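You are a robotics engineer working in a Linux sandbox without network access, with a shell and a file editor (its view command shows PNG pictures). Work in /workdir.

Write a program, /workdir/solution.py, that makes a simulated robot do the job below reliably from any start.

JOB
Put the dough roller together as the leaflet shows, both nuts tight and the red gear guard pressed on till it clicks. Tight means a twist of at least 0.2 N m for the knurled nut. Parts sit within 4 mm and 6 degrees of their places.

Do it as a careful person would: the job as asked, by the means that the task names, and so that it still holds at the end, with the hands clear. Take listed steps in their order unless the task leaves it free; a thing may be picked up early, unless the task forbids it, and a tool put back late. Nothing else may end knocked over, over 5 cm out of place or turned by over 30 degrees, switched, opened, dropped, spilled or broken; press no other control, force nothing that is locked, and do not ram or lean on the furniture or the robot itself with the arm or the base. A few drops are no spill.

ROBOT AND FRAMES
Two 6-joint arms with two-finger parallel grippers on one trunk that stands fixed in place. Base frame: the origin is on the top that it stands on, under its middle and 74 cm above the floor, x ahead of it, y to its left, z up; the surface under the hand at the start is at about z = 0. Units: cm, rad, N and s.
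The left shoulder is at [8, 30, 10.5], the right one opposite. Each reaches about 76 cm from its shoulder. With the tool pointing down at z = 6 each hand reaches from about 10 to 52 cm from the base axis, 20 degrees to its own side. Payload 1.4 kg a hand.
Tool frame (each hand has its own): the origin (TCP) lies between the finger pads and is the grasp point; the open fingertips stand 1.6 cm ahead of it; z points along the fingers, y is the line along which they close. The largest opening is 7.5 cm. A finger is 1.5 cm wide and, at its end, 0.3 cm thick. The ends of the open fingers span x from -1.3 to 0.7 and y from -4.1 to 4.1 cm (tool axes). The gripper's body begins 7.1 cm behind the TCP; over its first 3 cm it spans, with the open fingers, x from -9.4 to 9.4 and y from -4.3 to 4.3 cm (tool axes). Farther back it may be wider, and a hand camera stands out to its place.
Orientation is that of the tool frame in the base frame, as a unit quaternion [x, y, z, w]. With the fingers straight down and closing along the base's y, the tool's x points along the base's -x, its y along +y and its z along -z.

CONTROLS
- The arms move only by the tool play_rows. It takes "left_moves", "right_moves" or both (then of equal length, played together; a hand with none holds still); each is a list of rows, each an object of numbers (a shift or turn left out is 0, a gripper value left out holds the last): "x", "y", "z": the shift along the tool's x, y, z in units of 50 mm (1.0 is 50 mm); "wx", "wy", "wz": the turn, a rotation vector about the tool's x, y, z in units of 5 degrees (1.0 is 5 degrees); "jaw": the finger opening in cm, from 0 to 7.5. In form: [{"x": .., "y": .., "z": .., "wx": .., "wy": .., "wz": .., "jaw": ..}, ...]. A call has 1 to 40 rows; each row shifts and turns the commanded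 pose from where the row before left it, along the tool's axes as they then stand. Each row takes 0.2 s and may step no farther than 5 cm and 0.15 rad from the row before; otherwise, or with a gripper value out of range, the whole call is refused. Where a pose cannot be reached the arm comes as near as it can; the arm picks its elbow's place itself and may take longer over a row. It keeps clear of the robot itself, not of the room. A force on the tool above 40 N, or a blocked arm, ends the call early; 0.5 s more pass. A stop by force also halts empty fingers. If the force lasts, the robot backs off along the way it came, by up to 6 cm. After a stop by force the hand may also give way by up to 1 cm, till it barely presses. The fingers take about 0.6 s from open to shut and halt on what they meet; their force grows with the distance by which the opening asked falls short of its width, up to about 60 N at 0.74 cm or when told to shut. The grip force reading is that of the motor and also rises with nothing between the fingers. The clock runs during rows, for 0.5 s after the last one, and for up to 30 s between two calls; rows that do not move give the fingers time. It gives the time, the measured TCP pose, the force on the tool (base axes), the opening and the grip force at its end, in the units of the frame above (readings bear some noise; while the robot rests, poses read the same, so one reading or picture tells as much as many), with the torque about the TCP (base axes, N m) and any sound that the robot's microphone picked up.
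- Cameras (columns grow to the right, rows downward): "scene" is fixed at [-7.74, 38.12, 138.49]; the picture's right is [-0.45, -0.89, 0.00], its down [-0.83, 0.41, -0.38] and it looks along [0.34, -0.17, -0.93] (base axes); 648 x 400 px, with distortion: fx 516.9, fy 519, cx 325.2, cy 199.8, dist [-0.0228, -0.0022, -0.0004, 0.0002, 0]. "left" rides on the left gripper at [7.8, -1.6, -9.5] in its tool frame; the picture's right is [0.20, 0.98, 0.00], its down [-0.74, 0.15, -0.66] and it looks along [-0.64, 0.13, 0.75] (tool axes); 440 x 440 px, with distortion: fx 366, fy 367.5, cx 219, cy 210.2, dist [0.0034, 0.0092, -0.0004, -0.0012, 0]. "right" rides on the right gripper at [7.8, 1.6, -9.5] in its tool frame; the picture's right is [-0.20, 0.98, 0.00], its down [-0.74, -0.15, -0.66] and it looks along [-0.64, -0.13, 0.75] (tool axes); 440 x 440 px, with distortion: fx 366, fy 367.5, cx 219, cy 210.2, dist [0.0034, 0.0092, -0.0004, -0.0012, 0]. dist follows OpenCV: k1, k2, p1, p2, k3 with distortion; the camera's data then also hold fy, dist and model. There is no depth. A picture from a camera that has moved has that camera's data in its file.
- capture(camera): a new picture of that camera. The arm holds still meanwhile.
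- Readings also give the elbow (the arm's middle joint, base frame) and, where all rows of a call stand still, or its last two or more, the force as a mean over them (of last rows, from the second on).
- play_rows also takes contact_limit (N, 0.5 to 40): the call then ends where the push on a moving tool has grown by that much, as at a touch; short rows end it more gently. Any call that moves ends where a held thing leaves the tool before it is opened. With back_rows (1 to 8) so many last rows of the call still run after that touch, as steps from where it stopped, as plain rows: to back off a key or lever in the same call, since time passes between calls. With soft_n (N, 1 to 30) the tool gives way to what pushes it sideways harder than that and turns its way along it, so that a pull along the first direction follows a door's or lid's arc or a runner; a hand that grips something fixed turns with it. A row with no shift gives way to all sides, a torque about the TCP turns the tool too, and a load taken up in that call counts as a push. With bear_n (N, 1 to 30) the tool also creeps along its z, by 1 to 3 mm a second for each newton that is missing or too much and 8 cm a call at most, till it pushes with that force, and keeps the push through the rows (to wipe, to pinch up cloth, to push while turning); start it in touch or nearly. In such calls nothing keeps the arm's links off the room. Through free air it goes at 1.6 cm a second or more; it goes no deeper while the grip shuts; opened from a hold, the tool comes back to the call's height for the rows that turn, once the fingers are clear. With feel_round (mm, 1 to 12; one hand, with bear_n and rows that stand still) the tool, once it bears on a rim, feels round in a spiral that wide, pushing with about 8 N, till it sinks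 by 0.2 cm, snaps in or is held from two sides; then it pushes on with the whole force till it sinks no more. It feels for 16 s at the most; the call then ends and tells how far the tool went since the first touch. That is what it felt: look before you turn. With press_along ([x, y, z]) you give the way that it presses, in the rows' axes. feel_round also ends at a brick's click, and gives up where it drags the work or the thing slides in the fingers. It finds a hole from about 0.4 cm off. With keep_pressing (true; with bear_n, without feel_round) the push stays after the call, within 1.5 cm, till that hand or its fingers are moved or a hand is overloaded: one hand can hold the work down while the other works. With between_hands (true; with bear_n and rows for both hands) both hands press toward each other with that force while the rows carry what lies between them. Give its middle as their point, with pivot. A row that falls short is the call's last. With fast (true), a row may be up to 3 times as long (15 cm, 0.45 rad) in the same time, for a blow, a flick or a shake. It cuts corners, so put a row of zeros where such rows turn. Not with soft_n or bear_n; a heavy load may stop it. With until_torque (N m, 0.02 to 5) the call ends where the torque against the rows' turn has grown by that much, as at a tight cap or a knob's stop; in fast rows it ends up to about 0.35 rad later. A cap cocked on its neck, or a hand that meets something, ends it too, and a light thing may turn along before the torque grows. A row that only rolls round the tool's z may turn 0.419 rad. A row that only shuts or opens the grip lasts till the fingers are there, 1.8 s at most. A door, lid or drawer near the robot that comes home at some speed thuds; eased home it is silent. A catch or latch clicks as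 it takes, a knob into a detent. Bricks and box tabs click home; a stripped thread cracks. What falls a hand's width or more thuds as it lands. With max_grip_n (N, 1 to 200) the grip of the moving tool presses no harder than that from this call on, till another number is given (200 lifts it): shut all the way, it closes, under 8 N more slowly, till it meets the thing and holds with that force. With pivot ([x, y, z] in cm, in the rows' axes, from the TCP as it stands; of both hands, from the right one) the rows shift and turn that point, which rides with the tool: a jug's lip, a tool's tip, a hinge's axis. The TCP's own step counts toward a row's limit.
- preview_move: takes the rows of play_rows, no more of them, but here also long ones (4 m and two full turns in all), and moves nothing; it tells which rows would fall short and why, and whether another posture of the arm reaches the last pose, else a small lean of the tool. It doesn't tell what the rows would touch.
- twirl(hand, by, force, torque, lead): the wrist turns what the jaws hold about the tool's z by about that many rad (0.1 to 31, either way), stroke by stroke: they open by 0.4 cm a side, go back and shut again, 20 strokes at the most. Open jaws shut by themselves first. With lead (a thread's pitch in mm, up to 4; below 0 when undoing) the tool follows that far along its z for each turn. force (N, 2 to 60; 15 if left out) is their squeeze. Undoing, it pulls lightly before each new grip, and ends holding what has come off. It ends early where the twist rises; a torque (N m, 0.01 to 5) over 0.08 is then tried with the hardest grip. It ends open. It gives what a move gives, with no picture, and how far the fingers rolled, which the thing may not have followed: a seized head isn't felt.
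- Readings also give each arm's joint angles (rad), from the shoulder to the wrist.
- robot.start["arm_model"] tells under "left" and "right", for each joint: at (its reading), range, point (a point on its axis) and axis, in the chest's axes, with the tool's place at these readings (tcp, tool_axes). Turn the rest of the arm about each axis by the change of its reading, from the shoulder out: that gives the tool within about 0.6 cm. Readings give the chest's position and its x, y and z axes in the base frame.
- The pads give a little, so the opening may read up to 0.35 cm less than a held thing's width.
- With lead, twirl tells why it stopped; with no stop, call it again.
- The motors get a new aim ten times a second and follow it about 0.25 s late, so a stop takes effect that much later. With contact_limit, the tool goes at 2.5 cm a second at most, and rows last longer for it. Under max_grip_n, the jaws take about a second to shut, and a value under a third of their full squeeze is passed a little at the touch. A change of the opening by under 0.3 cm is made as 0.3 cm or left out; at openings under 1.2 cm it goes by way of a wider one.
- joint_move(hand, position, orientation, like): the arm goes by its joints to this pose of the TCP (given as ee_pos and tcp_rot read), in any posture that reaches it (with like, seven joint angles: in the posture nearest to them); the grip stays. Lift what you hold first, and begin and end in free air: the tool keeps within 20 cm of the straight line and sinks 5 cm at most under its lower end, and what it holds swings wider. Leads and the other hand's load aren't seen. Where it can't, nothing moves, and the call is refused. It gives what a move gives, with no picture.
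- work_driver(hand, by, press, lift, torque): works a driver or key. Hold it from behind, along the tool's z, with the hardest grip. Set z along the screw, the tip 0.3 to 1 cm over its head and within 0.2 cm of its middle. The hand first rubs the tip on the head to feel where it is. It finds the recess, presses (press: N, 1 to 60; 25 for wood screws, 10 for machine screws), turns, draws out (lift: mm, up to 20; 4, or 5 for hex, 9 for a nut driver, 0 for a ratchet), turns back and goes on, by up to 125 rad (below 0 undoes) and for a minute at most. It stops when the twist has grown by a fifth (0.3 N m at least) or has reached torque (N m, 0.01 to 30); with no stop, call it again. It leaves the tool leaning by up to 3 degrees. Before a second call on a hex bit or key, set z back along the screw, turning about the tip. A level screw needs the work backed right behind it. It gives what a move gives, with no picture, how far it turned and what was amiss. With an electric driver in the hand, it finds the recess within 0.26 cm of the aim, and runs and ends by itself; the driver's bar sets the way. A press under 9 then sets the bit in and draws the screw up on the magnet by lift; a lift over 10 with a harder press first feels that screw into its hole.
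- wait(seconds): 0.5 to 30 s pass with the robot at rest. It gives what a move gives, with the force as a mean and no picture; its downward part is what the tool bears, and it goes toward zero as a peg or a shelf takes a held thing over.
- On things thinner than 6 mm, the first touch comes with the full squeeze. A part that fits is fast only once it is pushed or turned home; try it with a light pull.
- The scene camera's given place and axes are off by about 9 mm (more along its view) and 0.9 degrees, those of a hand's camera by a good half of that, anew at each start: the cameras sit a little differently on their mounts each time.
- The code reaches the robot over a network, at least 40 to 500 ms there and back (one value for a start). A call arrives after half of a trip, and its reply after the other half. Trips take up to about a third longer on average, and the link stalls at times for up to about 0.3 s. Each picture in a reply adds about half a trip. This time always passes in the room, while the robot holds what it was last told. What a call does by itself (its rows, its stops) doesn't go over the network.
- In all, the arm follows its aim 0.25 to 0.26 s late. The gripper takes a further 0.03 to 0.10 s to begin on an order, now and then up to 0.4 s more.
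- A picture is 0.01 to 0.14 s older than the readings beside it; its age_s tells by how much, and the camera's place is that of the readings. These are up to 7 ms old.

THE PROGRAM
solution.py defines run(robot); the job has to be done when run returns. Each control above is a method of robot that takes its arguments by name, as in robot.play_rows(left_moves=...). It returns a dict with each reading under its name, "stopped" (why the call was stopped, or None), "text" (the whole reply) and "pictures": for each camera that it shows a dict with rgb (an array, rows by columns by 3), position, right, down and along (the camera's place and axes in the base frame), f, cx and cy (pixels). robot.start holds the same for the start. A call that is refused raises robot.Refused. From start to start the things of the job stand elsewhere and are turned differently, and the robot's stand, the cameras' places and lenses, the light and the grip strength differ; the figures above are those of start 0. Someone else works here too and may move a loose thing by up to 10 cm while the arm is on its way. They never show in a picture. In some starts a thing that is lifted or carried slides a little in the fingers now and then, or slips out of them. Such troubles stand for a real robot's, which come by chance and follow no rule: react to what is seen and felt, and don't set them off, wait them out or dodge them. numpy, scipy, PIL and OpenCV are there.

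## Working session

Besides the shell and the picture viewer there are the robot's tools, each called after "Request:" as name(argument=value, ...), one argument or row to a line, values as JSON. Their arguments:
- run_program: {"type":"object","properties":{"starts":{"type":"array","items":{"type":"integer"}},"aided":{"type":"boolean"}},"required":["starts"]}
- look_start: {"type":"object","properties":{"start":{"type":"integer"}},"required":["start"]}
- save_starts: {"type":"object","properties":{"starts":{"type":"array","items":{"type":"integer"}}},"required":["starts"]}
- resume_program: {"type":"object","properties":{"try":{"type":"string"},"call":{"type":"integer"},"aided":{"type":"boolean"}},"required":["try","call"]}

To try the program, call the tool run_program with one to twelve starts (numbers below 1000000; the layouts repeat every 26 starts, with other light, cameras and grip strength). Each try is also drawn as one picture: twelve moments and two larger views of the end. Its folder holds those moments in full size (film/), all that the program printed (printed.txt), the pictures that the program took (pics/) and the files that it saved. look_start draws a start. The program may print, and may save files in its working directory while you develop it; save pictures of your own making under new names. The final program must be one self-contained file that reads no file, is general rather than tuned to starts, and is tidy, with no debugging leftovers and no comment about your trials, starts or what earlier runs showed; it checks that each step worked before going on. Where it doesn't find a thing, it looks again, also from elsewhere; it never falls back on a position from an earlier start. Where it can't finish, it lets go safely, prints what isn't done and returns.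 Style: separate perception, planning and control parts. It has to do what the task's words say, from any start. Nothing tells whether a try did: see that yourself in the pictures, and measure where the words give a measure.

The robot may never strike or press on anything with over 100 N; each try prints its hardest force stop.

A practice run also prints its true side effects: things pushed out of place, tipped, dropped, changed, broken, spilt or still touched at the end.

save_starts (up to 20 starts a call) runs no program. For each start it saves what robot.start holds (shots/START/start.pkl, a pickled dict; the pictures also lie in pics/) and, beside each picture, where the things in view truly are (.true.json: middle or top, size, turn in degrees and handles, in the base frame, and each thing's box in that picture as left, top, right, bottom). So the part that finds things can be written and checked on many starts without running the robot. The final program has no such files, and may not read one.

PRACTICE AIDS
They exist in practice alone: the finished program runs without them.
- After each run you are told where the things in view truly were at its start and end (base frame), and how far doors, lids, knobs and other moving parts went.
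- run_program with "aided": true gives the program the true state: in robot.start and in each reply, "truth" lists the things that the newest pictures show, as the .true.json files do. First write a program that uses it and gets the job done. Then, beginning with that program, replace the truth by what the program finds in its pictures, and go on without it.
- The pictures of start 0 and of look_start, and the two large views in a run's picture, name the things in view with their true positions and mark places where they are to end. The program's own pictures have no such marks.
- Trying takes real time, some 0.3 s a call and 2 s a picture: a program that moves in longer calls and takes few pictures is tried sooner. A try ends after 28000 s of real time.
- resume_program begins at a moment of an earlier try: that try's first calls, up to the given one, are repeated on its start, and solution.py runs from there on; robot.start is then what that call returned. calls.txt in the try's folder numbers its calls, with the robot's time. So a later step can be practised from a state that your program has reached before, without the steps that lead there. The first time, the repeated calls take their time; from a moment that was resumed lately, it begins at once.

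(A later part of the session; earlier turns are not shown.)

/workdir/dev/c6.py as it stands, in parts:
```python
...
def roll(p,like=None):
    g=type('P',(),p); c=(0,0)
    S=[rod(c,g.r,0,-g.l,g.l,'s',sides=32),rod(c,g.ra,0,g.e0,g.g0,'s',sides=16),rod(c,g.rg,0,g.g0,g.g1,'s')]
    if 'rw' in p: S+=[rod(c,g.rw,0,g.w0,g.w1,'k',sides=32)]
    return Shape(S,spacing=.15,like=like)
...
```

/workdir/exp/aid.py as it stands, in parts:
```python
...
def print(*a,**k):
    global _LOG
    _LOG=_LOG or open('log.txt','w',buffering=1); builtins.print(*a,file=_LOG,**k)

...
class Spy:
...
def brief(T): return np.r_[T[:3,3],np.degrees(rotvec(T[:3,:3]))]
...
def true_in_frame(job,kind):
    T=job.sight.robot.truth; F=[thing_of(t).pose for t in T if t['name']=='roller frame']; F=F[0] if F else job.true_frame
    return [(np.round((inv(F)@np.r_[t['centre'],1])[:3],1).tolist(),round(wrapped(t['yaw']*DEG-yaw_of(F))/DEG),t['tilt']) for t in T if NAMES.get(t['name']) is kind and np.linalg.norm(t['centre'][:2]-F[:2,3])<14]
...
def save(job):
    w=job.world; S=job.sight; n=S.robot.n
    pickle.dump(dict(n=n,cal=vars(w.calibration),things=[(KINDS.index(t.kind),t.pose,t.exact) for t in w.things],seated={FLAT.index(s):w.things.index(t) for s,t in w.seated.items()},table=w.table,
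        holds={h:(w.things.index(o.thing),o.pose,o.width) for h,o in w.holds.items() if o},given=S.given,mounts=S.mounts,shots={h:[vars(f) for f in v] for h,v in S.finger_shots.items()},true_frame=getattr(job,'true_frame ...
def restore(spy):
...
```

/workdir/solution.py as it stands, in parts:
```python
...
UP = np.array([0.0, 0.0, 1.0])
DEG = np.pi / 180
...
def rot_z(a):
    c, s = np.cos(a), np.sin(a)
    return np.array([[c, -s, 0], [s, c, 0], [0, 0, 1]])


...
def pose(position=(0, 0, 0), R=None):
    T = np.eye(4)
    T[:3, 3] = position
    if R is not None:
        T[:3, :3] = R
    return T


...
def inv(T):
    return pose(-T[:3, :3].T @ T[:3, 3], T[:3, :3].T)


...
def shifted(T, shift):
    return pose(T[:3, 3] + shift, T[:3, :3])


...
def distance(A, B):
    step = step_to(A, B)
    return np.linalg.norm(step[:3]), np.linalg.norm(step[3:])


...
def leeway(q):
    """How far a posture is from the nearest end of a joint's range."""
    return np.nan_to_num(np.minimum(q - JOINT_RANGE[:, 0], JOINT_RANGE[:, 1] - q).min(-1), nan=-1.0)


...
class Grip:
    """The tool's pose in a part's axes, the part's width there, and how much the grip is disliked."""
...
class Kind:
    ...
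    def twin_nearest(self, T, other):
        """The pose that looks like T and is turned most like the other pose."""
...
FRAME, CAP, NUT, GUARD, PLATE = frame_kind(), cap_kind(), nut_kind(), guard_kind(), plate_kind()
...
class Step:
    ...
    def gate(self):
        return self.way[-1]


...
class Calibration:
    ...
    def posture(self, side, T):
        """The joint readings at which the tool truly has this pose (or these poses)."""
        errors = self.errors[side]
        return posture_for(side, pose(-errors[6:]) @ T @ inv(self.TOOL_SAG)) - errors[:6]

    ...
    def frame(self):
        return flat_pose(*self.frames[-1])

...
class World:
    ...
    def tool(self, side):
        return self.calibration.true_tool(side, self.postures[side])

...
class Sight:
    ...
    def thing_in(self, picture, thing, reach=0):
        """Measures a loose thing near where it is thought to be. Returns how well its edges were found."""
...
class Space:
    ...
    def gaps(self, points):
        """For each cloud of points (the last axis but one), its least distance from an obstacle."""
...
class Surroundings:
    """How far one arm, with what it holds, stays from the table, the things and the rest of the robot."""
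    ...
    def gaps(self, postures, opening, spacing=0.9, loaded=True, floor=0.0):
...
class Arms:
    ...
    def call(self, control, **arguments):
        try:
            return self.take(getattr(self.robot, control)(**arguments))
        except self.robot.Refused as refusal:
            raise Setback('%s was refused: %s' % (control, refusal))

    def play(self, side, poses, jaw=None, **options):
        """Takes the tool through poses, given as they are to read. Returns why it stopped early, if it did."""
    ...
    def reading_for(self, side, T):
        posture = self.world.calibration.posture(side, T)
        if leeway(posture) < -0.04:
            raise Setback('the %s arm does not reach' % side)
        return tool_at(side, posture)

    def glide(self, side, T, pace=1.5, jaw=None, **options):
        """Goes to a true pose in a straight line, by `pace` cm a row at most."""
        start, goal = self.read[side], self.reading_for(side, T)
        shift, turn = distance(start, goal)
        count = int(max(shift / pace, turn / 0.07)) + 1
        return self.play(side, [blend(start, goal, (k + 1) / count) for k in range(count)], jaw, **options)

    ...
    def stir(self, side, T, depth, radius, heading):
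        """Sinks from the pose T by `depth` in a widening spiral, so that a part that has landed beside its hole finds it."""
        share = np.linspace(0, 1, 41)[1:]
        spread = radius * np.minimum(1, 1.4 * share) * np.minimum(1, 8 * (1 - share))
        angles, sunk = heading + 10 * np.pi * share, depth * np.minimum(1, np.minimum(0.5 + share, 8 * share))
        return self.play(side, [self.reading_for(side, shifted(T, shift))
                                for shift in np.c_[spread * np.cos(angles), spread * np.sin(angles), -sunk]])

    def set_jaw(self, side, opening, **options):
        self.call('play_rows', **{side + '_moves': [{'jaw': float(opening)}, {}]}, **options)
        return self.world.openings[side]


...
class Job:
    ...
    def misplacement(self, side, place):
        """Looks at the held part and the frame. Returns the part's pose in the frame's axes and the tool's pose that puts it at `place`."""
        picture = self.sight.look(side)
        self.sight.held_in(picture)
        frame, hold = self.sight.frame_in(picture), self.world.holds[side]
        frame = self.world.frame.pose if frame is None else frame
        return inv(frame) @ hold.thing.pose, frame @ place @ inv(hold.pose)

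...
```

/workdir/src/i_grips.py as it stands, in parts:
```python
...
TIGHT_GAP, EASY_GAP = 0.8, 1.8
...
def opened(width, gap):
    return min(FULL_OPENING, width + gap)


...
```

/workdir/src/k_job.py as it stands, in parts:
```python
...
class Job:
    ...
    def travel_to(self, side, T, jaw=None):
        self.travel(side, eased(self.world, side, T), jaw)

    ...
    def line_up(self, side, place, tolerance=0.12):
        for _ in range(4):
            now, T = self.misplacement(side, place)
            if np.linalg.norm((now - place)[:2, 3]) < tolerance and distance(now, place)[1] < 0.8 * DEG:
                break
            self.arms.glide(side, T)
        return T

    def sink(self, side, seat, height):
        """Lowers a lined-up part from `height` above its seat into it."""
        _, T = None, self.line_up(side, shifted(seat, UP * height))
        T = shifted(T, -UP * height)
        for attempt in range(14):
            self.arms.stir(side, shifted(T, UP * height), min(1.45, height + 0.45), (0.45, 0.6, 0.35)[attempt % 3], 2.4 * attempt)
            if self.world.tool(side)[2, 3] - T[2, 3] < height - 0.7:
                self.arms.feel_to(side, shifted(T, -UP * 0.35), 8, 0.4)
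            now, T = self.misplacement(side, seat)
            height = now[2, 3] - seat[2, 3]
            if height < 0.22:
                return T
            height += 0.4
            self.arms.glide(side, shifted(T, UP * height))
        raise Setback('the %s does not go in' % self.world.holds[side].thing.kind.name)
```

Request:
run_program(
  starts=[0,3,15,17],
  aided=true,
)

```text
start 0: the program ran to its end; ended at 741 s after 326 calls; force stops 0; side effects: none; picture: runs/015_start0/film.png
truly, at the start (base frame, cm): roller frame middle [27.2, 17.2, 6.9], turned 6.0 degrees; short bearing middle [44.7, 8.1, 1.2], turned 172.0 degrees; tall bearing middle [12.9, -16.4, 2.1], turned 131.0 degrees; bearing cap middle [31.6, -13.8, 0.6], turned 146.0 degrees; short bearing middle [36.9, -27.8, 1.2], turned 112.0 degrees; tall bearing middle [38.7, -19.5, 2.1], turned 130.0 degrees; bearing cap middle [28.9, -0.5, 0.6], turned 78.0 degrees; plain roll middle [44.7, 39.1, 4.6], turned -78.0 degrees; handwheel roll middle [53.0, 43.2, 4.6], turned -78.0 degrees; feed plate middle [60.1, -13.0, 0.9], turned -74.0 degrees; feed plate middle [56.2, 12.6, 0.9], turned 168.0 degrees; knurled nut middle [17.9, 0.3, 0.9], turned -168.0 degrees; knurled nut middle [24.3, 39.5, 0.9], turned -46.0 degrees; gear guard middle [20.7, 52.4, 6.0], turned -96.0 degrees; roll rest middle [49.0, 41.1, 2.4], turned -78.0 degrees; plate rest middle [48.4, -10.3, 0.6], turned -85.0 degrees
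truly, at the end (base frame, cm): roller frame middle [27.2, 17.2, 6.9], turned 6.0 degrees; short bearing middle [18.9, 16.3, 5.7], turned -174.0 degrees; tall bearing middle [18.8, 16.4, 9.0], turned -174.0 degrees; bearing cap middle [33.1, 17.7, 11.8], turned -174.0 degrees; tall bearing middle [33.1, 17.8, 9.0], turned -174.0 degrees; bearing cap middle [18.9, 16.4, 11.8], turned 6.0 degrees; plain roll middle [27.0, 17.1, 6.1], turned 6.0 degrees; handwheel roll middle [24.7, 17.0, 10.3], turned 6.0 degrees; feed plate middle [60.1, -13.0, 0.9], turned -74.0 degrees; feed plate middle [56.2, 12.6, 0.9], turned 168.0 degrees; knurled nut middle [0.2, -10.1, 0.9], turned 59.0 degrees; knurled nut middle [24.3, 39.5, 0.9], turned -46.0 degrees; gear guard middle [20.7, 52.4, 6.0], turned -96.0 degrees; plate rest middle [48.4, -10.3, 0.6], turned -85.0 degrees; roll rest middle [48.2, 40.7, 2.4], turned -78.0 degrees

start 3: the program ran to its end; ended at 315 s after 123 calls; force stops 0; side effects: none; picture: runs/015_start3/film.png
truly, at the start (base frame, cm): roller frame middle [29.1, 38.1, 6.9], turned -89.0 degrees; short bearing middle [10.3, 45.5, 1.2], turned -170.0 degrees; tall bearing middle [5.6, 15.6, 2.1], turned -82.0 degrees; bearing cap middle [26.9, 1.5, 0.6], turned 131.0 degrees; short bearing middle [11.3, 21.7, 1.2], turned -155.0 degrees; tall bearing middle [11.0, -2.8, 2.1], turned 135.0 degrees; bearing cap middle [35.3, -9.5, 0.6], turned 52.0 degrees; plain roll middle [34.9, 63.7, 4.6], turned -82.0 degrees; handwheel roll middle [43.5, 67.1, 4.6], turned -82.0 degrees; feed plate middle [50.2, 9.4, 2.0], turned 31.0 degrees; feed plate middle [48.0, 29.5, 0.9], turned 64.0 degrees; knurled nut middle [22.0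, 69.6, 0.9], turned -155.0 degrees; knurled nut middle [12.0, 55.5, 0.9], turned -93.0 degrees; gear guard middle [27.4, 68.1, 6.0], turned -171.0 degrees; rolling pin middle [61.6, -23.0, 2.8], turned 0.0 degrees; plate rest middle [44.8, 7.1, 0.6], turned -82.0 degrees
truly, at the end (base frame, cm): roller frame middle [29.1, 38.1, 6.9], turned -89.0 degrees; short bearing middle [29.0, 46.3, 5.7], turned 91.0 degrees; tall bearing middle [5.6, 15.6, 2.1], turned -82.0 degrees; bearing cap middle [26.9, 1.5, 0.6], turned 131.0 degrees; short bearing middle [11.3, 21.7, 1.2], turned -155.0 degrees; bearing cap middle [35.3, -9.5, 0.6], turned 52.0 degrees; plain roll middle [34.9, 63.7, 4.6], turned -82.0 degrees; handwheel roll middle [43.5, 67.1, 4.6], turned -82.0 degrees; feed plate middle [50.2, 9.4, 2.0], turned 31.0 degrees; feed plate middle [48.0, 29.5, 0.9], turned 64.0 degrees; gear guard middle [27.4, 68.1, 6.0], turned -171.0 degrees; plate rest middle [44.8, 7.1, 0.6], turned -82.0 degrees; roll rest middle [39.3, 65.4, 2.4], turned -82.0 degrees

start 15: the program ran to its end; ended at 619 s after 283 calls; force stops 0; side effects: roller frame is still touched; roller nut0 is still touched; picture: runs/015_start15/film.png
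truly, at the start (base frame, cm): roller frame middle [35.8, 28.1, 6.9], turned -91.0 degrees; short bearing middle [49.6, 18.3, 1.2], turned 85.0 degrees; tall bearing middle [16.2, -3.6, 2.1], turned 177.0 degrees; bearing cap middle [19.5, 15.3, 0.6], turned 4.0 degrees; short bearing middle [27.7, 8.9, 1.2], turned -82.0 degrees; tall bearing middle [22.7, 5.1, 2.1], turned 13.0 degrees; bearing cap middle [23.7, -14.9, 0.6], turned 136.0 degrees; plain roll middle [43.5, 54.8, 4.6], turned -107.0 degrees; handwheel roll middle [52.8, 54.3, 4.6], turned -107.0 degrees; feed plate middle [37.5, -16.9, 0.9], turned 157.0 degrees; feed plate middle [54.1, -6.1, 2.1], turned -76.0 degrees; knurled nut middle [34.4, 53.4, 0.9], turned -3.0 degrees; knurled nut middle [32.7, 48.5, 0.9], turned -89.0 degrees; gear guard middle [19.3, 53.8, 6.0], turned -160.0 degrees; rolling pin middle [66.6, -33.0, 2.8], turned 0.0 degrees; roll rest middle [48.2, 54.4, 2.4], turned -107.0 degrees
truly, at the end (base frame, cm): roller frame middle [35.8, 28.1, 6.9], turned -91.0 degrees; tall bearing middle [35.8, 36.5, 9.0], turned -91.0 degrees; bearing cap middle [35.8, 36.4, 11.8], turned 90.0 degrees; short bearing middle [35.9, 36.5, 5.7], turned -91.0 degrees; tall bearing middle [35.7, 22.1, 9.0], turned 90.0 degrees; bearing cap middle [35.7, 22.2, 11.8], turned -90.0 degrees; plain roll middle [35.9, 28.1, 6.1], turned -91.0 degrees; handwheel roll middle [35.8, 30.5, 10.3], turned -90.0 degrees; feed plate middle [37.5, -16.9, 0.9], turned 157.0 degrees; feed plate middle [54.1, -6.1, 2.1], turned -76.0 degrees; knurled nut middle [34.2, 37.3, 13.7], turned -76.0 degrees; knurled nut middle [32.7, 48.5, 0.9], turned -89.0 degrees; gear guard middle [19.3, 53.8, 6.0], turned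 -160.0 degrees; roll rest middle [47.9, 54.1, 2.4], turned -106.0 degrees; leaflet middle [71.3, 15.7, 13.3], turned -86.0 degrees; plate rest middle [47.2, -2.9, 0.6], turned -113.0 degrees

start 17: the program ran to its end; ended at 194 s after 105 calls; force stops 0; side effects: none; picture: runs/015_start17/film.png
truly, at the start (base frame, cm): roller frame middle [32.9, 33.4, 6.9], turned -92.0 degrees; short bearing middle [41.8, 1.0, 1.2], turned -162.0 degrees; tall bearing middle [20.2, 33.2, 2.1], turned -78.0 degrees; bearing cap middle [18.7, 9.2, 0.6], turned -179.0 degrees; short bearing middle [40.4, 18.0, 1.2], turned -111.0 degrees; tall bearing middle [48.1, 0.8, 2.1], turned -61.0 degrees; bearing cap middle [20.1, -11.3, 0.6], turned 136.0 degrees; plain roll middle [29.0, 67.5, 4.6], turned -97.0 degrees; handwheel roll middle [38.2, 68.7, 4.6], turned -97.0 degrees; feed plate middle [32.8, 10.1, 0.9], turned 91.0 degrees; feed plate middle [50.6, 26.5, 0.9], turned -67.0 degrees; knurled nut middle [39.7, 48.8, 0.9], turned 123.0 degrees; knurled nut middle [48.8, 45.4, 0.9], turned 108.0 degrees; gear guard middle [11.2, 63.8, 6.0], turned 106.0 degrees; plate rest middle [44.6, 10.0, 0.6], turned -90.0 degrees; rolling pin middle [66.6, -23.0, 2.8], turned 0.0 degrees
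truly, at the end (base frame, cm): roller frame middle [32.9, 33.4, 6.9], turned -92.0 degrees; short bearing middle [32.7, 27.4, 5.7], turned -92.0 degrees; bearing cap middle [18.7, 9.2, 0.6], turned -179.0 degrees; short bearing middle [33.2, 41.8, 5.7], turned -92.0 degrees; tall bearing middle [33.2, 41.7, 9.0], turned -92.0 degrees; bearing cap middle [20.1, -11.3, 0.6], turned 136.0 degrees; plain roll middle [33.0, 33.4, 6.1], turned -92.0 degrees; handwheel roll middle [38.1, 68.7, 4.6], turned -97.0 degrees; feed plate middle [32.8, 10.1, 0.9], turned 91.0 degrees; feed plate middle [50.6, 26.5, 0.9], turned -67.0 degrees; knurled nut middle [39.7, 48.8, 0.9], turned 123.0 degrees; knurled nut middle [48.8, 45.4, 0.9], turned 108.0 degrees; gear guard middle [11.2, 63.8, 6.0], turned 106.0 degrees; roll rest middle [33.6, 68.0, 2.4], turned -97.0 degrees
```

```bash
cd /workdir; for d in runs/015_*; do echo $d; grep -E "^(setback|==|  TRUE|SAVED|.*Error|.*Setback)" $d/log.txt | cut -c1-120 | awk '!/^==/{print} /^==/{print $1,$2,$3,$4,$5,$6,$NF}' | tr '\n' ';' ; echo; done
```

```text
runs/015_start0
== short bearing left 0.3 True 4;== short bearing left 0.3 True 12;  TRUE [([-7.1, 0.1, 5.7], -180, 0)];== short bearing right 3.1 False 45;== short bearing right 3.3 False 53;== short bearing left 0.3 True 72;  TRUE [([-7.1, 0.1, 5.7], 179, 0), ([7.1, -0.0, 5.7], 0, 0)];== plain roll left 0.4 True 123;  TRUE [([1.2, -0.1, 6.1], 0, 1)];== tall bearing left 0.4 True 149;  TRUE [([-7.1, 0.1, 9.0], -180, 0)];== tall bearing right 3.2 False 171;== tall bearing left 0.1 True 189;  TRUE [([-7.1, 0.1, 9.0], -180, 0), ([7.1, -0.1, 9.0], -180, 0)];== handwheel roll left 0.3 True 226;  TRUE [([-1.1, 0.2, 10.3], 0, 7)];== cap left 0.2 True [ 250;  TRUE [([-7.1, 0.1, 11.8],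 0, 0)];== cap left 0.6 True [ 279;  TRUE [([7.2, -0.1, 11.8], -180, 0), ([-7.1, 0.1, 11.8], 0, 0)];== nut left 0.2 True [ 301;SAVED 317;  TRUE [];  TRUE [];  TRUE [];
runs/015_start15
== short bearing left 0.2 True 4;== short bearing left 0.0 True 12;setback the left arm was stopped: stopped in row 7 (left hand): the held thing left the tool; the commanded pose is now ;== short bearing left 0.2 True 25;  TRUE [([-7.0, -0.0, 5.7], 1, 0)];== short bearing left 0.3 True 57;  TRUE [([7.1, 0.0, 5.7], -180, 0), ([-7.0, -0.0, 5.7], 1, 0)];== plain roll left 0.4 True 92;  TRUE [([1.2, 0.1, 6.1], 0, 11)];== tall bearing left 0.2 True 117;  TRUE [([-7.0, -0.1, 9.0], 1, 0)];== tall bearing left 0.2 True 144;  TRUE [([-7.0, -0.1, 9.0], 1, 0), ([7.3, 0.0, 9.0], -180, 0)];== handwheel roll left 0.7 True 167;  TRUE [([-1.1, -0.0, 10.3], 0, 11)];== cap left 0.2 True [ 193;setback the left arm was stopped: stopped in row 1 (left hand): the held thing left the tool; the commanded pose is now ;== cap left 0.2 True [ 206;  TRUE [([-7.0, -0.1, 11.8], -179, 0)];== cap left 0.4 True [ 233;  TRUE [([-7.0, -0.1, 11.8], -179, 0), ([7.2, 0.0, 11.8], 1, 0)];== nut left 0.2 True [ 256;SAVED 274;  TRUE [([-6.8, -1.2, 13.7], 62, 75)];  TRUE [([-7.6, -1.4, 13.7], 15, 84)];  TRUE [([-7.6, -1.3, 13.8], 20, 80)];
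runs/015_start17
== short bearing left 0.2 True 4;== short bearing left 0.2 True 12;  TRUE [([-7.2, -0.1, 5.7], 0, 0)];== short bearing left 0.3 True 33;  TRUE [([7.2, -0.1, 5.7], 0, 0), ([-7.2, -0.1, 5.7], 0, 0)];== plain roll left 0.4 True 54;  TRUE [([1.2, 0.1, 6.1], 0, 11)];== tall bearing left 2.5 True 79;  TRUE [([-7.1, 0.0, 9.0], 0, 0)];AttributeError: 'NoneType' object has no attribute 'side';
runs/015_start3
== short bearing left 0.2 True 4;== short bearing left 0.3 True 12;  TRUE [([-7.0, 0.0, 5.7], -180, 0)];== short bearing right 5.5 False 35;== short bearing right 5.5 False 46;setback missed the short bearing;== short bearing right 5.5 False 56;setback the right arm fell short;== short bearing right 5.5 False 64;setback the right arm fell short;== short bearing right 5.5 False 72;setback missed the short bearing;== short bearing right 5.5 False 84;setback the right arm fell short;== short bearing right 5.5 False 92;setback the right arm fell short;== short bearing right 5.5 False 100;setback the right arm fell short;== short bearing right 5.5 False 108;setback the right arm fell short;== short bearing right 5.5 False 116;setback the right arm fell short;TypeError: cannot unpack non-iterable NoneType object;
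```

```bash
cd /workdir; for d in runs/015_start0 runs/015_start15; do echo $d; sed -n '/^== nut/,$p' $d/log.txt | cut -c1-420; done; ls runs/015_start15/pics | tail -24 | grep png
```

```text
runs/015_start0
== nut left 0.2 True [  0.16   0.     2.07 179.32   0.   -15.69] # 301
  #303 thing nut 0.73 [  17.2     0.29    0.42    0.18    0.05 -166.81]
  #305 thing nut 0.66 [  17.17    0.27    0.41    0.21   -1.25 -166.8 ]
  #307 play_rows {'contact_limit': 12}  [16.49, -1.75, 3.01] F [0.1, 0.6, 1.5] M [0.02, 0.0, 0.02] o 4.52 
  #310 held 0.67 [  0.3   -0.     2.13 178.48   0.13 -20.46]
  #312 held 0.68 [  0.33  -0.01   2.08 178.52   0.14 -19.83]
  #312 off [ 0.27 -0.04  0.63 -1.33 -0.02  0.16] frame [25.09 17.36  7.19]
  #314 held 0.67 [  0.31  -0.     2.1  178.49   0.15 -19.81]
  #314 off [-0.2   0.1   0.1  -0.12  0.38 -0.39] frame [25.09 17.36  7.19]
  #316 held 0.66 [  0.31  -0.     2.1  178.45   0.16 -19.69]
  #316 off [ 0.05  0.01 -0.04 -0.11 -0.11  0.03] frame [25.09 17.36  7.19]
SAVED 317
  #318 play_rows {'contact_limit': 5} STOP:stopped in row 3 (left hand): touch [18.3, 12.6, 16.5] F [-0.1, -0.8, -0.3] M [0.01, 0.01, 0.01] o 2.57 
  #319 play_rows {'contact_limit': 5} STOP:stopped in row 5 (left hand): touch [18.27, 12.6, 16.5] F [1.5, 1.0, 0.3] M [-0.01, -0.02, -0.03] o 2.57 
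  #320 held 0.65 [  0.31  -0.     2.1  178.36   0.16 -20.01]
  #320 off [-0.05  0.02  1.64  0.21 -0.08  0.03] frame [25.09 17.36  7.19]
  #321 twirl {'hand': 'left', 'by': 3.14, 'lead': 1.0} STOP:the grip shut on nothing [18.67, 12.91, 16.15] F [0.6, 0.6, 0.6] M [-0.02, 0.02, 0.0] o 0.0 {'heard': 'thud', 'fingers rolled': 1.047, 'strokes': 1}
.34, 24.01]
right_tcp_rot: [0.451, 0.866, -0.098, 0.192]
right_contact_force: [0.4, -0.9, -0.5]
right_mean force: [-0.03, 0.29, -0.24]
right_wrist_torque: [-0.02, 0.0, 0.0]
right_opening: 3.24
right_grasp_force: 0.1
right_joint angles: [-0.963, -0.305, 0.0, 1.621, 1.391, 1.566, -0.002]
right_elbow: [2.59, -25.09, 35.69]
chest position: [0.01, -0.0, 10.49]
chest axes: [[1.0, 0.0, 0.0], [0.0, 1.0, 0.0], [0.0, 0.0, 1.0]]
heard: thud
fingers rolled: 1.047
strokes: 1
stopped: the grip shut on nothing
  TRUE []
  #323 twirl {'hand': 'left', 'by': 6.28, 'lead': 1.0} STOP:the jaws are shut, and hold nothing [18.67, 12.91, 16.15] F [0.5, 0.2, 0.5] M [0.03, 0.03, 0.02] o 0.0 {'fingers rolled': 0.0, 'strokes': 0}
-48.34, 24.01]
right_tcp_rot: [0.451, 0.866, -0.098, 0.192]
right_contact_force: [-0.3, -0.1, 0.3]
right_mean force: [0.04, 0.38, -0.17]
right_wrist_torque: [0.01, -0.02, 0.0]
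right_opening: 3.24
right_grasp_force: 0.1
right_joint angles: [-0.963, -0.305, 0.0, 1.621, 1.391, 1.566, -0.002]
right_elbow: [2.59, -25.09, 35.69]
chest position: [0.01, -0.0, 10.49]
chest axes: [[1.0, 0.0, 0.0], [0.0, 1.0, 0.0], [0.0, 0.0, 1.0]]
fingers rolled: 0.0
strokes: 0
stopped: the jaws are shut, and hold nothing
  TRUE []
  #325 twirl {'hand': 'left', 'by': 12, 'lead': 1.0} STOP:the jaws are shut, and hold nothing [18.67, 12.91, 16.15] F [-0.1, -0.1, 0.3] M [0.0, 0.04, 0.03] o 0.0 {'fingers rolled': 0.0, 'strokes': 0}
4, -48.34, 24.01]
right_tcp_rot: [0.451, 0.866, -0.098, 0.192]
right_contact_force: [0.7, 0.3, -0.2]
right_mean force: [0.0, 0.04, -0.04]
right_wrist_torque: [0.01, 0.0, 0.02]
right_opening: 3.24
right_grasp_force: 0.1
right_joint angles: [-0.963, -0.305, 0.0, 1.621, 1.391, 1.566, -0.002]
right_elbow: [2.59, -25.09, 35.69]
chest position: [0.01, -0.0, 10.49]
chest axes: [[1.0, 0.0, 0.0], [0.0, 1.0, 0.0], [0.0, 0.0, 1.0]]
fingers rolled: 0.0
strokes: 0
stopped: the jaws are shut, and hold nothing
  TRUE []
runs/015_start15
== nut left 0.2 True [  0.16   0.     2.07 179.32   0.   -15.69] # 256
  #258 thing nut 0.75 [ 32.99  54.31   0.34   0.56   0.15 117.84]
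  #260 thing nut 0.73 [ 32.92  54.35   0.35   0.81   0.13 117.83]
  #262 play_rows {'contact_limit': 12}  [34.81, 55.02, 2.64] F [-0.4, 0.1, 0.3] M [-0.02, 0.0, -0.01] o 4.51 
  #265 held 0.63 [   0.42   -0.      2.15 -178.79   -0.06   19.37]
  #267 held 0.65 [   0.5    -0.02    2.07 -178.49   -0.04   20.78]
  #267 off [-0.13 -0.14  0.41 -0.61  0.63 -0.09] frame [ 34.43  30.01 -90.16]
  #269 held 0.65 [   0.46   -0.02    2.11 -178.55   -0.04   20.08]
  #269 off [ 0.03 -0.19 -0.12 -0.36 -0.09 -0.15] frame [ 34.42  30.   -90.16]
  #271 held 0.66 [   0.43   -0.01    2.14 -178.57   -0.03   19.68]
  #271 off [ 0.05 -0.07 -0.12  0.15 -0.26 -0.13] frame [ 34.42  30.   -90.16]
  #273 held 0.66 [   0.44   -0.02    2.12 -178.57   -0.03   19.71]
  #273 off [-0.03 -0.04 -0.02  0.25 -0.05  0.17] frame [ 34.42  29.99 -90.15]
SAVED 274
  #275 play_rows {'contact_limit': 5} STOP:stopped in row 8 (left hand): touch [33.65, 36.71, 16.31] F [-0.8, 0.4, -1.4] M [0.01, -0.02, -0.01] o 2.59 
  #276 play_rows {'contact_limit': 5} STOP:stopped in row 4 (left hand): touch [33.65, 36.73, 16.31] F [-0.6, 0.3, -0.1] M [0.0, 0.0, -0.02] o 2.59 
  #277 held 0.66 [   0.48   -0.02    2.09 -178.48   -0.03   20.27]
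  #277 off [-0.03 -0.02  1.46 -0.1   0.16  0.02] frame [ 34.42  29.98 -90.15]
  #278 twirl {'hand': 'left', 'by': 3.14, 'lead': 1.0} STOP:the grip shut on nothing [34.59, 36.29, 16.23] F [-0.4, 0.4, 0.5] M [-0.01, 0.0, 0.0] o 1.68 {'fingers rolled': 0.873, 'strokes': 1}
e_pos: [18.58, -47.9, 24.05]
right_tcp_rot: [0.448, 0.868, -0.096, 0.192]
right_contact_force: [-0.6, 0.2, 0.2]
right_mean force: [-0.17, -0.05, 0.27]
right_wrist_torque: [0.01, -0.03, 0.03]
right_opening: 7.49
right_grasp_force: 0.3
right_joint angles: [-0.963, -0.321, 0.0, 1.63, 1.4, 1.56, -0.009]
right_elbow: [2.41, -24.79, 35.6]
chest position: [0.02, 0.01, 10.5]
chest axes: [[1.0, 0.0, 0.0], [0.0, 1.0, 0.0], [0.0, 0.0, 1.0]]
fingers rolled: 0.873
strokes: 1
stopped: the grip shut on nothing
  TRUE [([-6.8, -1.2, 13.7], 62, 75)]
  #280 twirl {'hand': 'left', 'by': 6.28, 'lead': 1.0} STOP:the grip shut on nothing [34.22, 36.06, 15.45] F [-1.0, 0.7, 2.3] M [-0.01, 0.05, 0.02] o 2.38 {'fingers rolled': 0.0, 'strokes': 0}
t_ee_pos: [18.58, -47.9, 24.05]
right_tcp_rot: [0.448, 0.868, -0.096, 0.192]
right_contact_force: [1.3, -0.6, 0.1]
right_mean force: [-0.02, -0.01, -0.02]
right_wrist_torque: [0.0, 0.04, 0.02]
right_opening: 7.49
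right_grasp_force: 0.1
right_joint angles: [-0.963, -0.321, 0.0, 1.63, 1.4, 1.56, -0.009]
right_elbow: [2.41, -24.79, 35.6]
chest position: [0.02, 0.01, 10.5]
chest axes: [[1.0, 0.0, 0.0], [0.0, 1.0, 0.0], [0.0, 0.0, 1.0]]
fingers rolled: 0.0
strokes: 0
stopped: the grip shut on nothing
  TRUE [([-7.6, -1.4, 13.7], 15, 84)]
  #282 twirl {'hand': 'left', 'by': 12, 'lead': 1.0} STOP:the jaws are shut, and hold nothing [34.16, 36.1, 15.49] F [-1.4, 0.1, 1.2] M [0.02, 0.03, -0.06] o 2.24 {'fingers rolled': 0.0, 'strokes': 0}
: [18.58, -47.9, 24.05]
right_tcp_rot: [0.448, 0.868, -0.096, 0.192]
right_contact_force: [0.7, 0.4, 0.7]
right_mean force: [0.01, -0.12, 0.0]
right_wrist_torque: [0.01, 0.02, 0.01]
right_opening: 7.49
right_grasp_force: 0.0
right_joint angles: [-0.963, -0.321, 0.0, 1.63, 1.4, 1.56, -0.009]
right_elbow: [2.41, -24.79, 35.6]
chest position: [0.02, 0.01, 10.5]
chest axes: [[1.0, 0.0, 0.0], [0.0, 1.0, 0.0], [0.0, 0.0, 1.0]]
fingers rolled: 0.0
strokes: 0
stopped: the jaws are shut, and hold nothing
  TRUE [([-7.6, -1.3, 13.8], 20, 80)]
291_scene.png
293_left.png
295_left.png
300_left.png
302_left.png
304_left.png
306_left.png
308_left.png
313_left.png
316_left.png
319_left.png
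321_left.png
```

```bash
cd /workdir; ls runs/015_start15/pics | grep -E "^2[5-8].*png" | tr '\n' ' '; python - <<'E'
import cv2,numpy as np,glob
fs=['runs/015_start15/pics/%s_left.png'%k for k in (260,267,273,277,279)]+['runs/015_start0/pics/%s_left.png'%k for k in (313,316,319)]
ims=[]
for f in fs:
    g=sorted(glob.glob(f[:-12]+'*_left.png'),key=lambda x:abs(int(x[-12:-9])-int(f[-12:-9])))[0]
    im=cv2.imread(g)[80:260,130:310]; ims.append(cv2.resize((255*(im/255.)**.7).astype(np.uint8),None,fx=2,fy=2,interpolation=cv2.INTER_CUBIC))
cv2.imwrite('/tmp/a.png',np.vstack([np.hstack(ims[:4]),np.hstack(ims[4:])]))
E
```

```text
251_left.png 254_left.png 256_left.png 258_left.png 262_left.png 265_left.png 267_scene.png 269_left.png 271_left.png 276_left.png 278_left.png 280_left.png 283_left.png 286_left.png 289_left.png 
```

View /tmp/a.png

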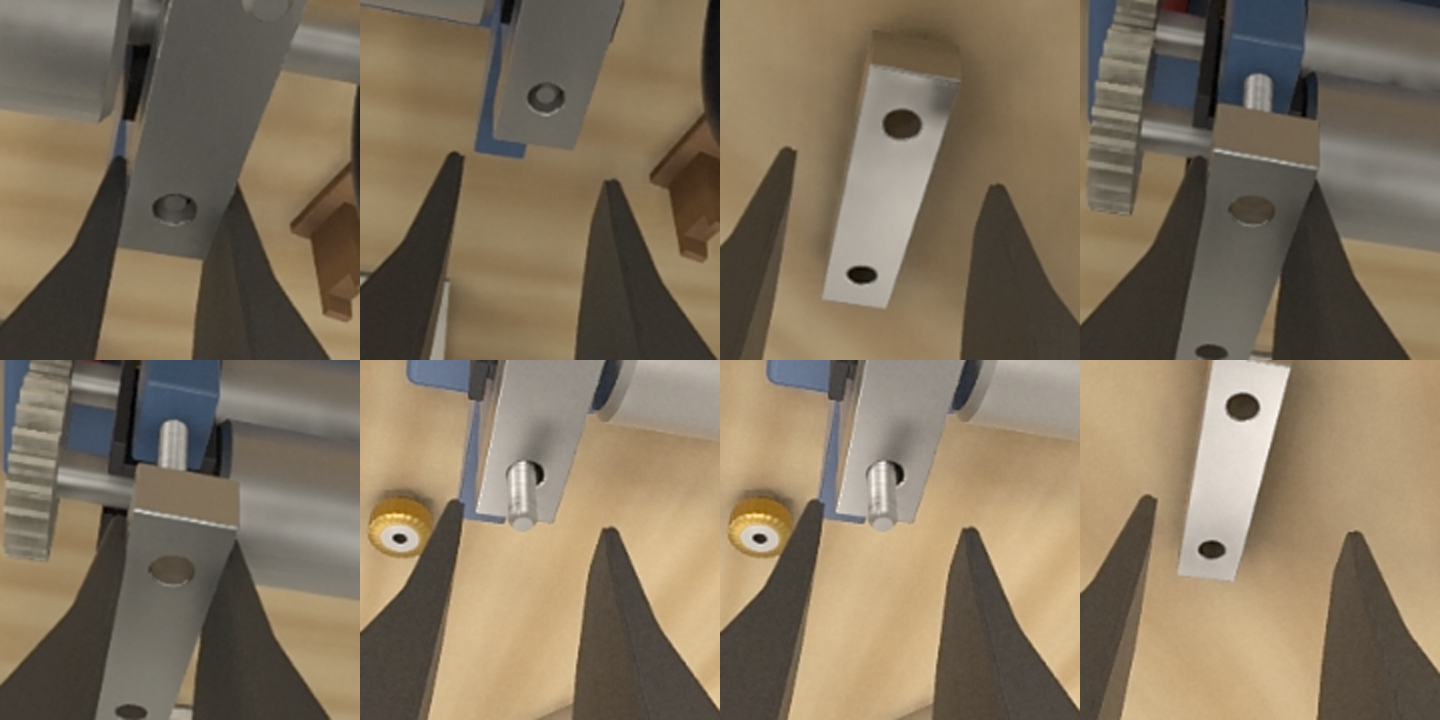

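```bash
cd /workdir; head -8 runs/015_start15/calls.txt | cut -c1-150; tail -14 runs/015_start15/calls.txt | cut -c1-150; tail -12 runs/015_start0/calls.txt | cut -c1-150; python - <<'E'
import cv2,numpy as np,glob
fs=sorted(glob.glob('runs/015_start15/pics/*_left.png'))[-7:-1]+sorted(glob.glob('runs/015_start0/pics/*_left.png'))[-5:-3]
print(fs)
ims=[cv2.resize((255*(cv2.imread(g)[70:250,130:310]/255.)**.7).astype(np.uint8),None,fx=2,fy=2,interpolation=cv2.INTER_CUBIC) for g in fs]
cv2.imwrite('/tmp/a.png',np.vstack([np.hstack(ims[:4]),np.hstack(ims[4:])]))
E
```

```text
1 0.5 s capture
2 4.8 s play_rows
3 8.5 s play_rows
4 8.7 s capture
5 12.6 s play_rows
6 12.7 s capture
7 15.1 s play_rows
8 15.3 s capture
270 512.5 s play_rows
271 512.7 s capture
272 514.0 s play_rows
273 514.1 s capture
274 515.4 s play_rows
275 518.0 s play_rows
276 519.7 s play_rows
277 519.8 s capture
278 571.1 s twirl
279 571.2 s capture
280 616.4 s twirl
281 616.5 s capture
282 618.8 s twirl
283 618.9 s capture
315 684.3 s play_rows
316 684.4 s capture
317 685.7 s play_rows
318 686.9 s play_rows
319 688.4 s play_rows
320 688.6 s capture
321 736.5 s twirl
322 736.6 s capture
323 738.9 s twirl
324 739.0 s capture
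325 741.2 s twirl
326 741.3 s capture
['runs/015_start15/pics/304_left.png', 'runs/015_start15/pics/306_left.png', 'runs/015_start15/pics/308_left.png', 'runs/015_start15/pics/313_left.png', 'runs/015_start15/pics/316_left.png', 'runs/015_start15/pics/319_left.png', 'runs/015_start0/pics/354_left.png', 'runs/015_start0/pics/358_left.png']
```

View /tmp/a.png

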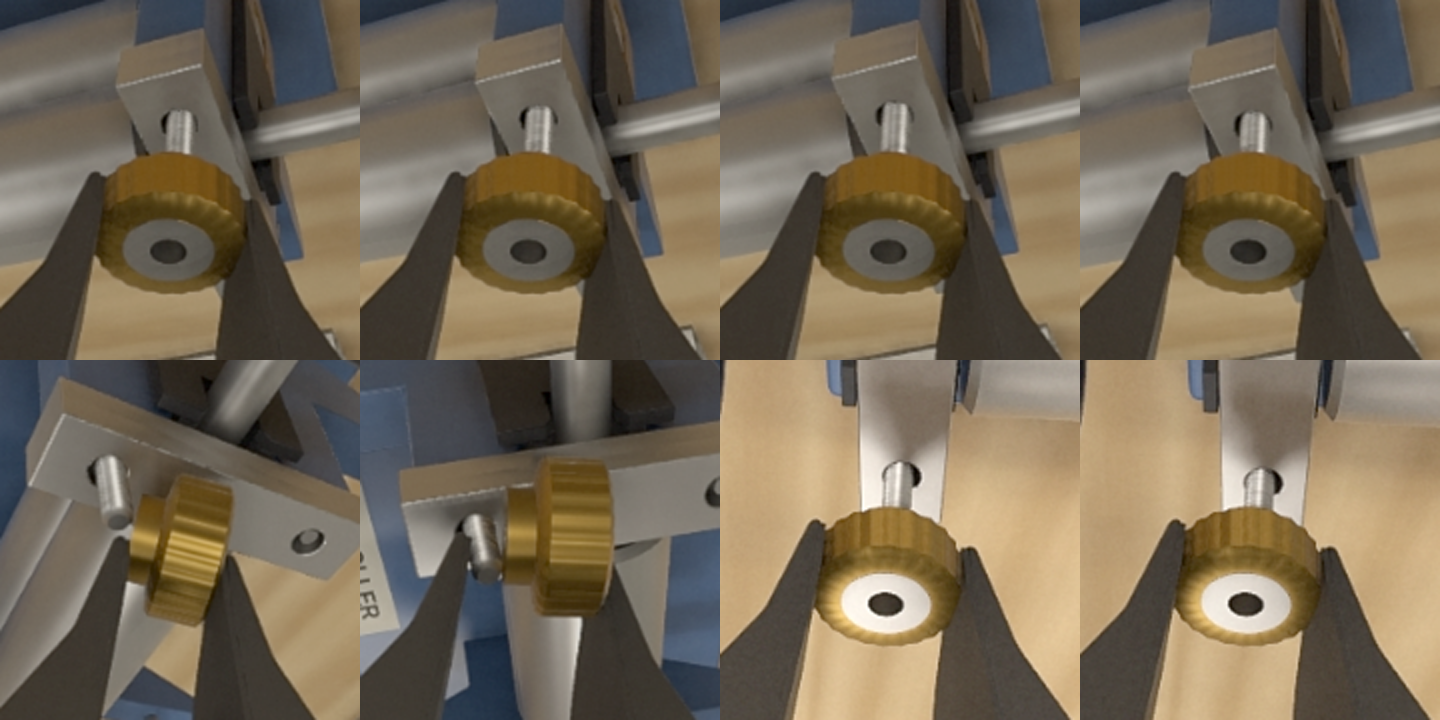

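```bash
cd /workdir; echo 015_start15 > resume.txt; cat > exp/e12.py <<'E'
def run(robot):
    spy=Spy(robot); job=restore(spy); w=job.world; A=job.arms
    try:
        side='left'; hold=w.holds[side]; st=FLAT[8]
        seat=NUT.twin_nearest(st.seat,inv(w.frame.pose)@hold.thing.pose)
        def look(msg):
            print(msg,end=' '); s=NUT.twin_nearest(st.seat,inv(w.frame.pose)@hold.thing.pose); now,T=job.misplacement(side,s); return now[2,3]-s[2,3],T
        def about(T,a,dz=0):
            c=(T@hold.pose)[:3,3]; return pose(c+UP*dz,rot_z(-a))@shifted(T,-c)
        def span(T):
            a=np.arange(-240,241,5)*DEG; ok=leeway(w.calibration.posture(side,np.array([about(T,x) for x in a])))>.04
            lo=hi=48
            while lo>0 and ok[lo-1]: lo-=1
            while hi<96 and ok[hi+1]: hi+=1
            return a[lo],a[hi]
        def turn(T,a0,a1,z0,z1,**k):
            n=int(abs(a1-a0)/.12)+1; return A.play(side,[A.reading_for(side,about(T,a,z)) for a,z in zip(np.linspace(a0,a1,n+1)[1:],np.linspace(z0,z1,n+1)[1:])],**k)
        h,T=look('start'); lo,hi=span(shifted(T,UP*1.8)); print('span',lo/DEG,hi/DEG)
        turn(T,0,lo,1.85,1.85); h,T=look('wound'); A.glide(side,shifted(T,UP*1.8)); h,T=look('wound')
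        for k in range(3):
            A.stir(side,shifted(T,UP*1.8),1.1,.35,k*2.); h,T=look('stirred')
            if h<1.3: break
            A.glide(side,shifted(T,UP*1.8))
        lo,hi=span(shifted(T,UP*1.4)); print('span',lo/DEG,hi/DEG); spy.loud=True
        A.glide(side,shifted(T,UP*(h-.3)))
        for k in range(3):
            turn(T,hi*k/3,hi*(k+1)/3,h-.4,h-.4); look('turned')
        h,T=look('end'); A.glide(side,shifted(T,UP*(h+.8)),.2); look('pulled'); A.glide(side,shifted(T,UP*h),.2); look('back'); save(job)
    except Exception: print(traceback.format_exc())
E
cat src/*.py exp/aid.py exp/e12.py > solution.py
```

```text
(no output)
```

Request:
resume_program(
  try="015_start15",
  call=274,
  aided=true,
)

```text
start 15: the program ran to its end; ended at 558 s after 22 calls; force stops 0; side effects: roller nut0 is still touched; picture: runs/016_start15/film.png
truly, at the start (base frame, cm): roller frame middle [35.8, 28.1, 6.9], turned -91.0 degrees; short bearing middle [49.6, 18.3, 1.2], turned 85.0 degrees; tall bearing middle [16.2, -3.6, 2.1], turned 177.0 degrees; bearing cap middle [19.5, 15.3, 0.6], turned 4.0 degrees; short bearing middle [27.7, 8.9, 1.2], turned -82.0 degrees; tall bearing middle [22.7, 5.1, 2.1], turned 13.0 degrees; bearing cap middle [23.7, -14.9, 0.6], turned 136.0 degrees; plain roll middle [43.5, 54.8, 4.6], turned -107.0 degrees; handwheel roll middle [52.8, 54.3, 4.6], turned -107.0 degrees; feed plate middle [37.5, -16.9, 0.9], turned 157.0 degrees; feed plate middle [54.1, -6.1, 2.1], turned -76.0 degrees; knurled nut middle [34.4, 53.4, 0.9], turned -3.0 degrees; knurled nut middle [32.7, 48.5, 0.9], turned -89.0 degrees; gear guard middle [19.3, 53.8, 6.0], turned -160.0 degrees; rolling pin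 middle [66.6, -33.0, 2.8], turned 0.0 degrees; roll rest middle [48.2, 54.4, 2.4], turned -107.0 degrees
truly, at the end (base frame, cm): roller frame middle [35.8, 28.1, 6.9], turned -91.0 degrees; tall bearing middle [35.8, 36.5, 9.0], turned -91.0 degrees; bearing cap middle [35.8, 36.4, 11.8], turned 90.0 degrees; tall bearing middle [35.7, 22.1, 9.0], turned 90.0 degrees; bearing cap middle [35.7, 22.2, 11.8], turned -90.0 degrees; plain roll middle [35.9, 28.1, 6.1], turned -91.0 degrees; handwheel roll middle [35.8, 30.5, 10.3], turned -90.0 degrees; feed plate middle [37.5, -16.9, 0.9], turned 157.0 degrees; feed plate middle [54.1, -6.1, 2.1], turned -76.0 degrees; knurled nut middle [33.4, 36.4, 13.8], turned -33.0 degrees; knurled nut middle [32.7, 48.5, 0.9], turned -89.0 degrees; gear guard middle [19.3, 53.8, 6.0], turned -160.0 degrees; roll rest middle [47.9, 54.1, 2.4], turned -106.0 degrees; leaflet middle [71.3, 15.7, 13.3], turned -86.0 degrees; plate rest middle [47.2, -2.9, 0.6], turned -113.0 degrees
```

```bash
cd /workdir; d=$(ls -d runs/* | tail -1); echo $d; cut -c1-250 $d/log.txt
```

```text
runs/016_start15
start   #275 held 0.65 [   0.5    -0.03    2.07 -178.36   -0.02   20.79]
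  #275 off [-0.06  0.04  2.01 -0.13  0.29  0.05] frame [ 34.42  29.98 -90.15]
span -145.0 59.99999999999999
wound   #277 held 0.65 [   0.44   -0.02    2.09 -178.79   -0.05   18.7 ]
  #277 off [ 0.16  0.22  2.04 -0.55  1.13 -0.28] frame [ 34.42  29.97 -90.08]
wound   #279 held 0.65 [   0.43   -0.01    2.1  -179.     -0.07   18.26]
  #279 off [-0.05 -0.14  1.65 -1.15  0.29 -0.26] frame [ 34.43  29.96 -90.05]
stirred   #281 held 0.66 [  0.42  -0.     2.12 178.98   0.1  -18.01]
  #281 off [-0.18 -0.18  1.42  1.96 -0.43  0.18] frame [ 34.44  29.96 -90.04]
stirred   #284 held 0.57 [  0.57  -0.01   2.02 178.09   0.1  -24.99]
  #284 off [ 0.2   0.09  0.85  1.31 -2.9   0.1 ] frame [ 34.45  29.96 -90.01]
span 0.0 205.0
  #285 play_rows {}  [33.66, 36.42, 15.36] F [-3.8, 0.8, 1.2] M [-0.18, -0.1, -0.04] o 2.59 
  #286 play_rows {}  [33.48, 36.49, 15.51] F [0.7, 0.6, 6.9] M [-0.14, -0.18, 0.05] o 2.59 
turned   #287 held 0.57 [  0.54   0.01   2.04 177.52   0.16 -26.98]
  #287 off [ 0.06 -0.1   0.8  -1.68 -0.65  0.33] frame [ 34.46  29.96 -90.01]
  #288 play_rows {}  [33.48, 36.75, 15.48] F [-2.0, 1.5, 8.0] M [-0.26, 0.0, 0.09] o 2.59 
turned   #289 held 0.57 [  0.53   0.02   2.08 177.12   0.19 -28.51]
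  #289 off [-0.07 -0.08  0.49 -0.69  1.69  0.19] frame [ 34.47  29.96 -90.01]
  #290 play_rows {}  [33.72, 36.83, 15.27] F [-2.8, 0.4, 6.7] M [0.01, 0.06, 0.06] o 2.59 
turned   #291 held 0.61 [  0.55   0.01   2.05 177.25   0.13 -29.19]
  #291 off [-0.18  0.02  0.64  1.09  2.6   0.17] frame [ 34.48  29.96 -90.01]
end   #292 held 0.61 [  0.54   0.01   2.06 177.43   0.09 -29.  ]
  #292 off [-0.17  0.02  0.64  0.93  2.45  0.16] frame [ 34.49  29.96 -90.01]
  #293 play_rows {}  [33.65, 36.94, 15.25] F [-6.7, -1.0, -2.1] M [0.11, -0.71, 0.06] o 2.59 
pulled   #294 held 0.59 [  0.57  -0.     2.04 176.75   0.14 -31.61]
  #294 off [-0.17 -0.02  0.64 -0.71  2.23 -0.11] frame [ 34.5   29.95 -90.02]
  #295 play_rows {}  [33.75, 37.02, 15.31] F [1.8, 1.7, 5.3] M [0.14, 0.0, -0.02] o 2.59 
back   #296 held 0.60 [  0.56   0.01   2.05 176.54   0.2  -31.61]
  #296 off [-0.16 -0.01  0.63 -0.51  2.15 -0.31] frame [ 34.52  29.96 -89.99]
SAVED 296
```

```bash
cd /workdir
cat >> src/i_grips.py <<'E'


def longest_stroke(world, side, nut, grips, lift=0.0):
    """Tool poses for the longest clockwise stroke about an upright nut at `nut` that one of the grips allows."""
    around, best, best_score = Surroundings(world, side, [nut.thing]), [], 0
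    angles = np.arange(60) * -6 * DEG
    for grip in grips:
        tools = np.array([pose(nut.place, rot_z(a)) @ grip.pose for a in angles])
        postures = world.calibration.posture(side, tools)
        fine = np.minimum(leeway(postures), leeway(world.calibration.posture(side, pose(UP * lift) @ tools))) > 0.06
        if fine.any():
            fine[fine] = around.gaps(postures[fine], opened(grip.width, TIGHT_GAP), 0.5, loaded=False) > 0.15
        for first in np.flatnonzero(fine & ~np.roll(fine, 1)):
            count = np.roll(fine, -first).argmin()
            if count - 2 * grip.cost > best_score:
                best, best_score = list(np.roll(tools, -first, 0)[:count]), count - 2 * grip.cost
    return best
E
python - <<'E'
s=open('/workdir/src/i_grips.py').read()
s=s.replace('''def longest_stroke(world, side, nut, grips, lift=0.0):
    """Tool poses for the longest clockwise stroke about an upright nut at `nut` that one of the grips allows."""
    around, best, best_score = Surroundings(world, side, [nut.thing]), [], 0''','''def longest_stroke(world, side, nut, place, grips, lift=0.0):
    """Tool poses for the longest clockwise stroke that one of the grips allows, with the nut at a place or `lift` above it."""
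    around, best, best_score = Surroundings(world, side, [nut]), [], -np.inf''').replace("pose(nut.place, rot_z(a))","pose(place, rot_z(a))")
open('/workdir/src/i_grips.py','w').write(s)
s=open('/workdir/src/k_job.py').read()
s=s.replace('''    def sink(self, side, seat, height):
        """Lowers a lined-up part from `height` above its seat into it."""
        _, T = None, self.line_up(side, shifted(seat, UP * height))
        T = shifted(T, -UP * height)
''','''    def sink(self, side, seat, height):
        """Lowers a part from `height` above its seat into it."""
        T = shifted(self.line_up(side, shifted(seat, UP * height)), -UP * height)
''')
open('/workdir/src/k_job.py','w').write(s)
E
cat > exp/e13.py <<'E'
def run(robot):
    spy=Spy(robot); job=restore(spy); w=job.world; A=job.arms
    try:
        side='left'; hold=w.holds[side]; st=FLAT[8]; nut=hold.thing
        place=lambda h: (w.frame.pose@st.seat)[:3,3]+UP*h
        held=lambda: [Grip(inv(hold.pose),2.7,0)]
        S=longest_stroke(w,side,nut,place(.6),held(),1.3); print('span',len(S)*6)
        job.travel_to(side,shifted(S[1],UP*1.5)); seat=NUT.twin_nearest(st.seat,inv(w.frame.pose)@nut.pose)
        job.sink(side,shifted(seat,UP*.8),1.0); spy.loud=True
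        S=longest_stroke(w,side,nut,place(.35),held()); A.play(side,[A.reading_for(side,T) for T in S[1:]])
        A.set_jaw(side,3.5); w.holds[side]=None; h=.6
        for k in range(16):
            S=longest_stroke(w,side,nut,place(h),NUT.grips)
            if k==0: print('span',len(S)*6,brief(S[0]))
            A.glide(side,S[-1]); A.play(side,[A.reading_for(side,T) for T in S[-2::-1]])
            nut.pose=pose(place(h)); job.sight.thing_in(job.sight.look(side),nut); h=max(0,nut.pose[2,3]-place(0)[2]); print('h',round(h,2),'TRUE',true_in_frame(job,NUT))
            A.set_jaw(side,0,max_grip_n=25); print('grip',A.reply['left_grasp_force'])
            stop=A.play(side,[A.reading_for(side,T) for T in S[1:]],until_torque=.3)
            if stop:
                print('rolled',distance(S[0],w.tool(side))[1]/DEG); A.call('wait',seconds=.5); save(job)
                for j in range(6):
                    T=w.tool(side); c=place(h); A.play(side,[A.reading_for(side,pose(c,rot_z(-2.5*DEG))@shifted(T,-c))])
                A.set_jaw(side,3.5); job.sight.look(side); print('TRUE',true_in_frame(job,NUT)); break
            A.set_jaw(side,3.5)
        save(job)
    except Exception: print(traceback.format_exc())
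E
cat src/*.py exp/aid.py exp/e13.py > solution.py
```

```text
(no output)
```

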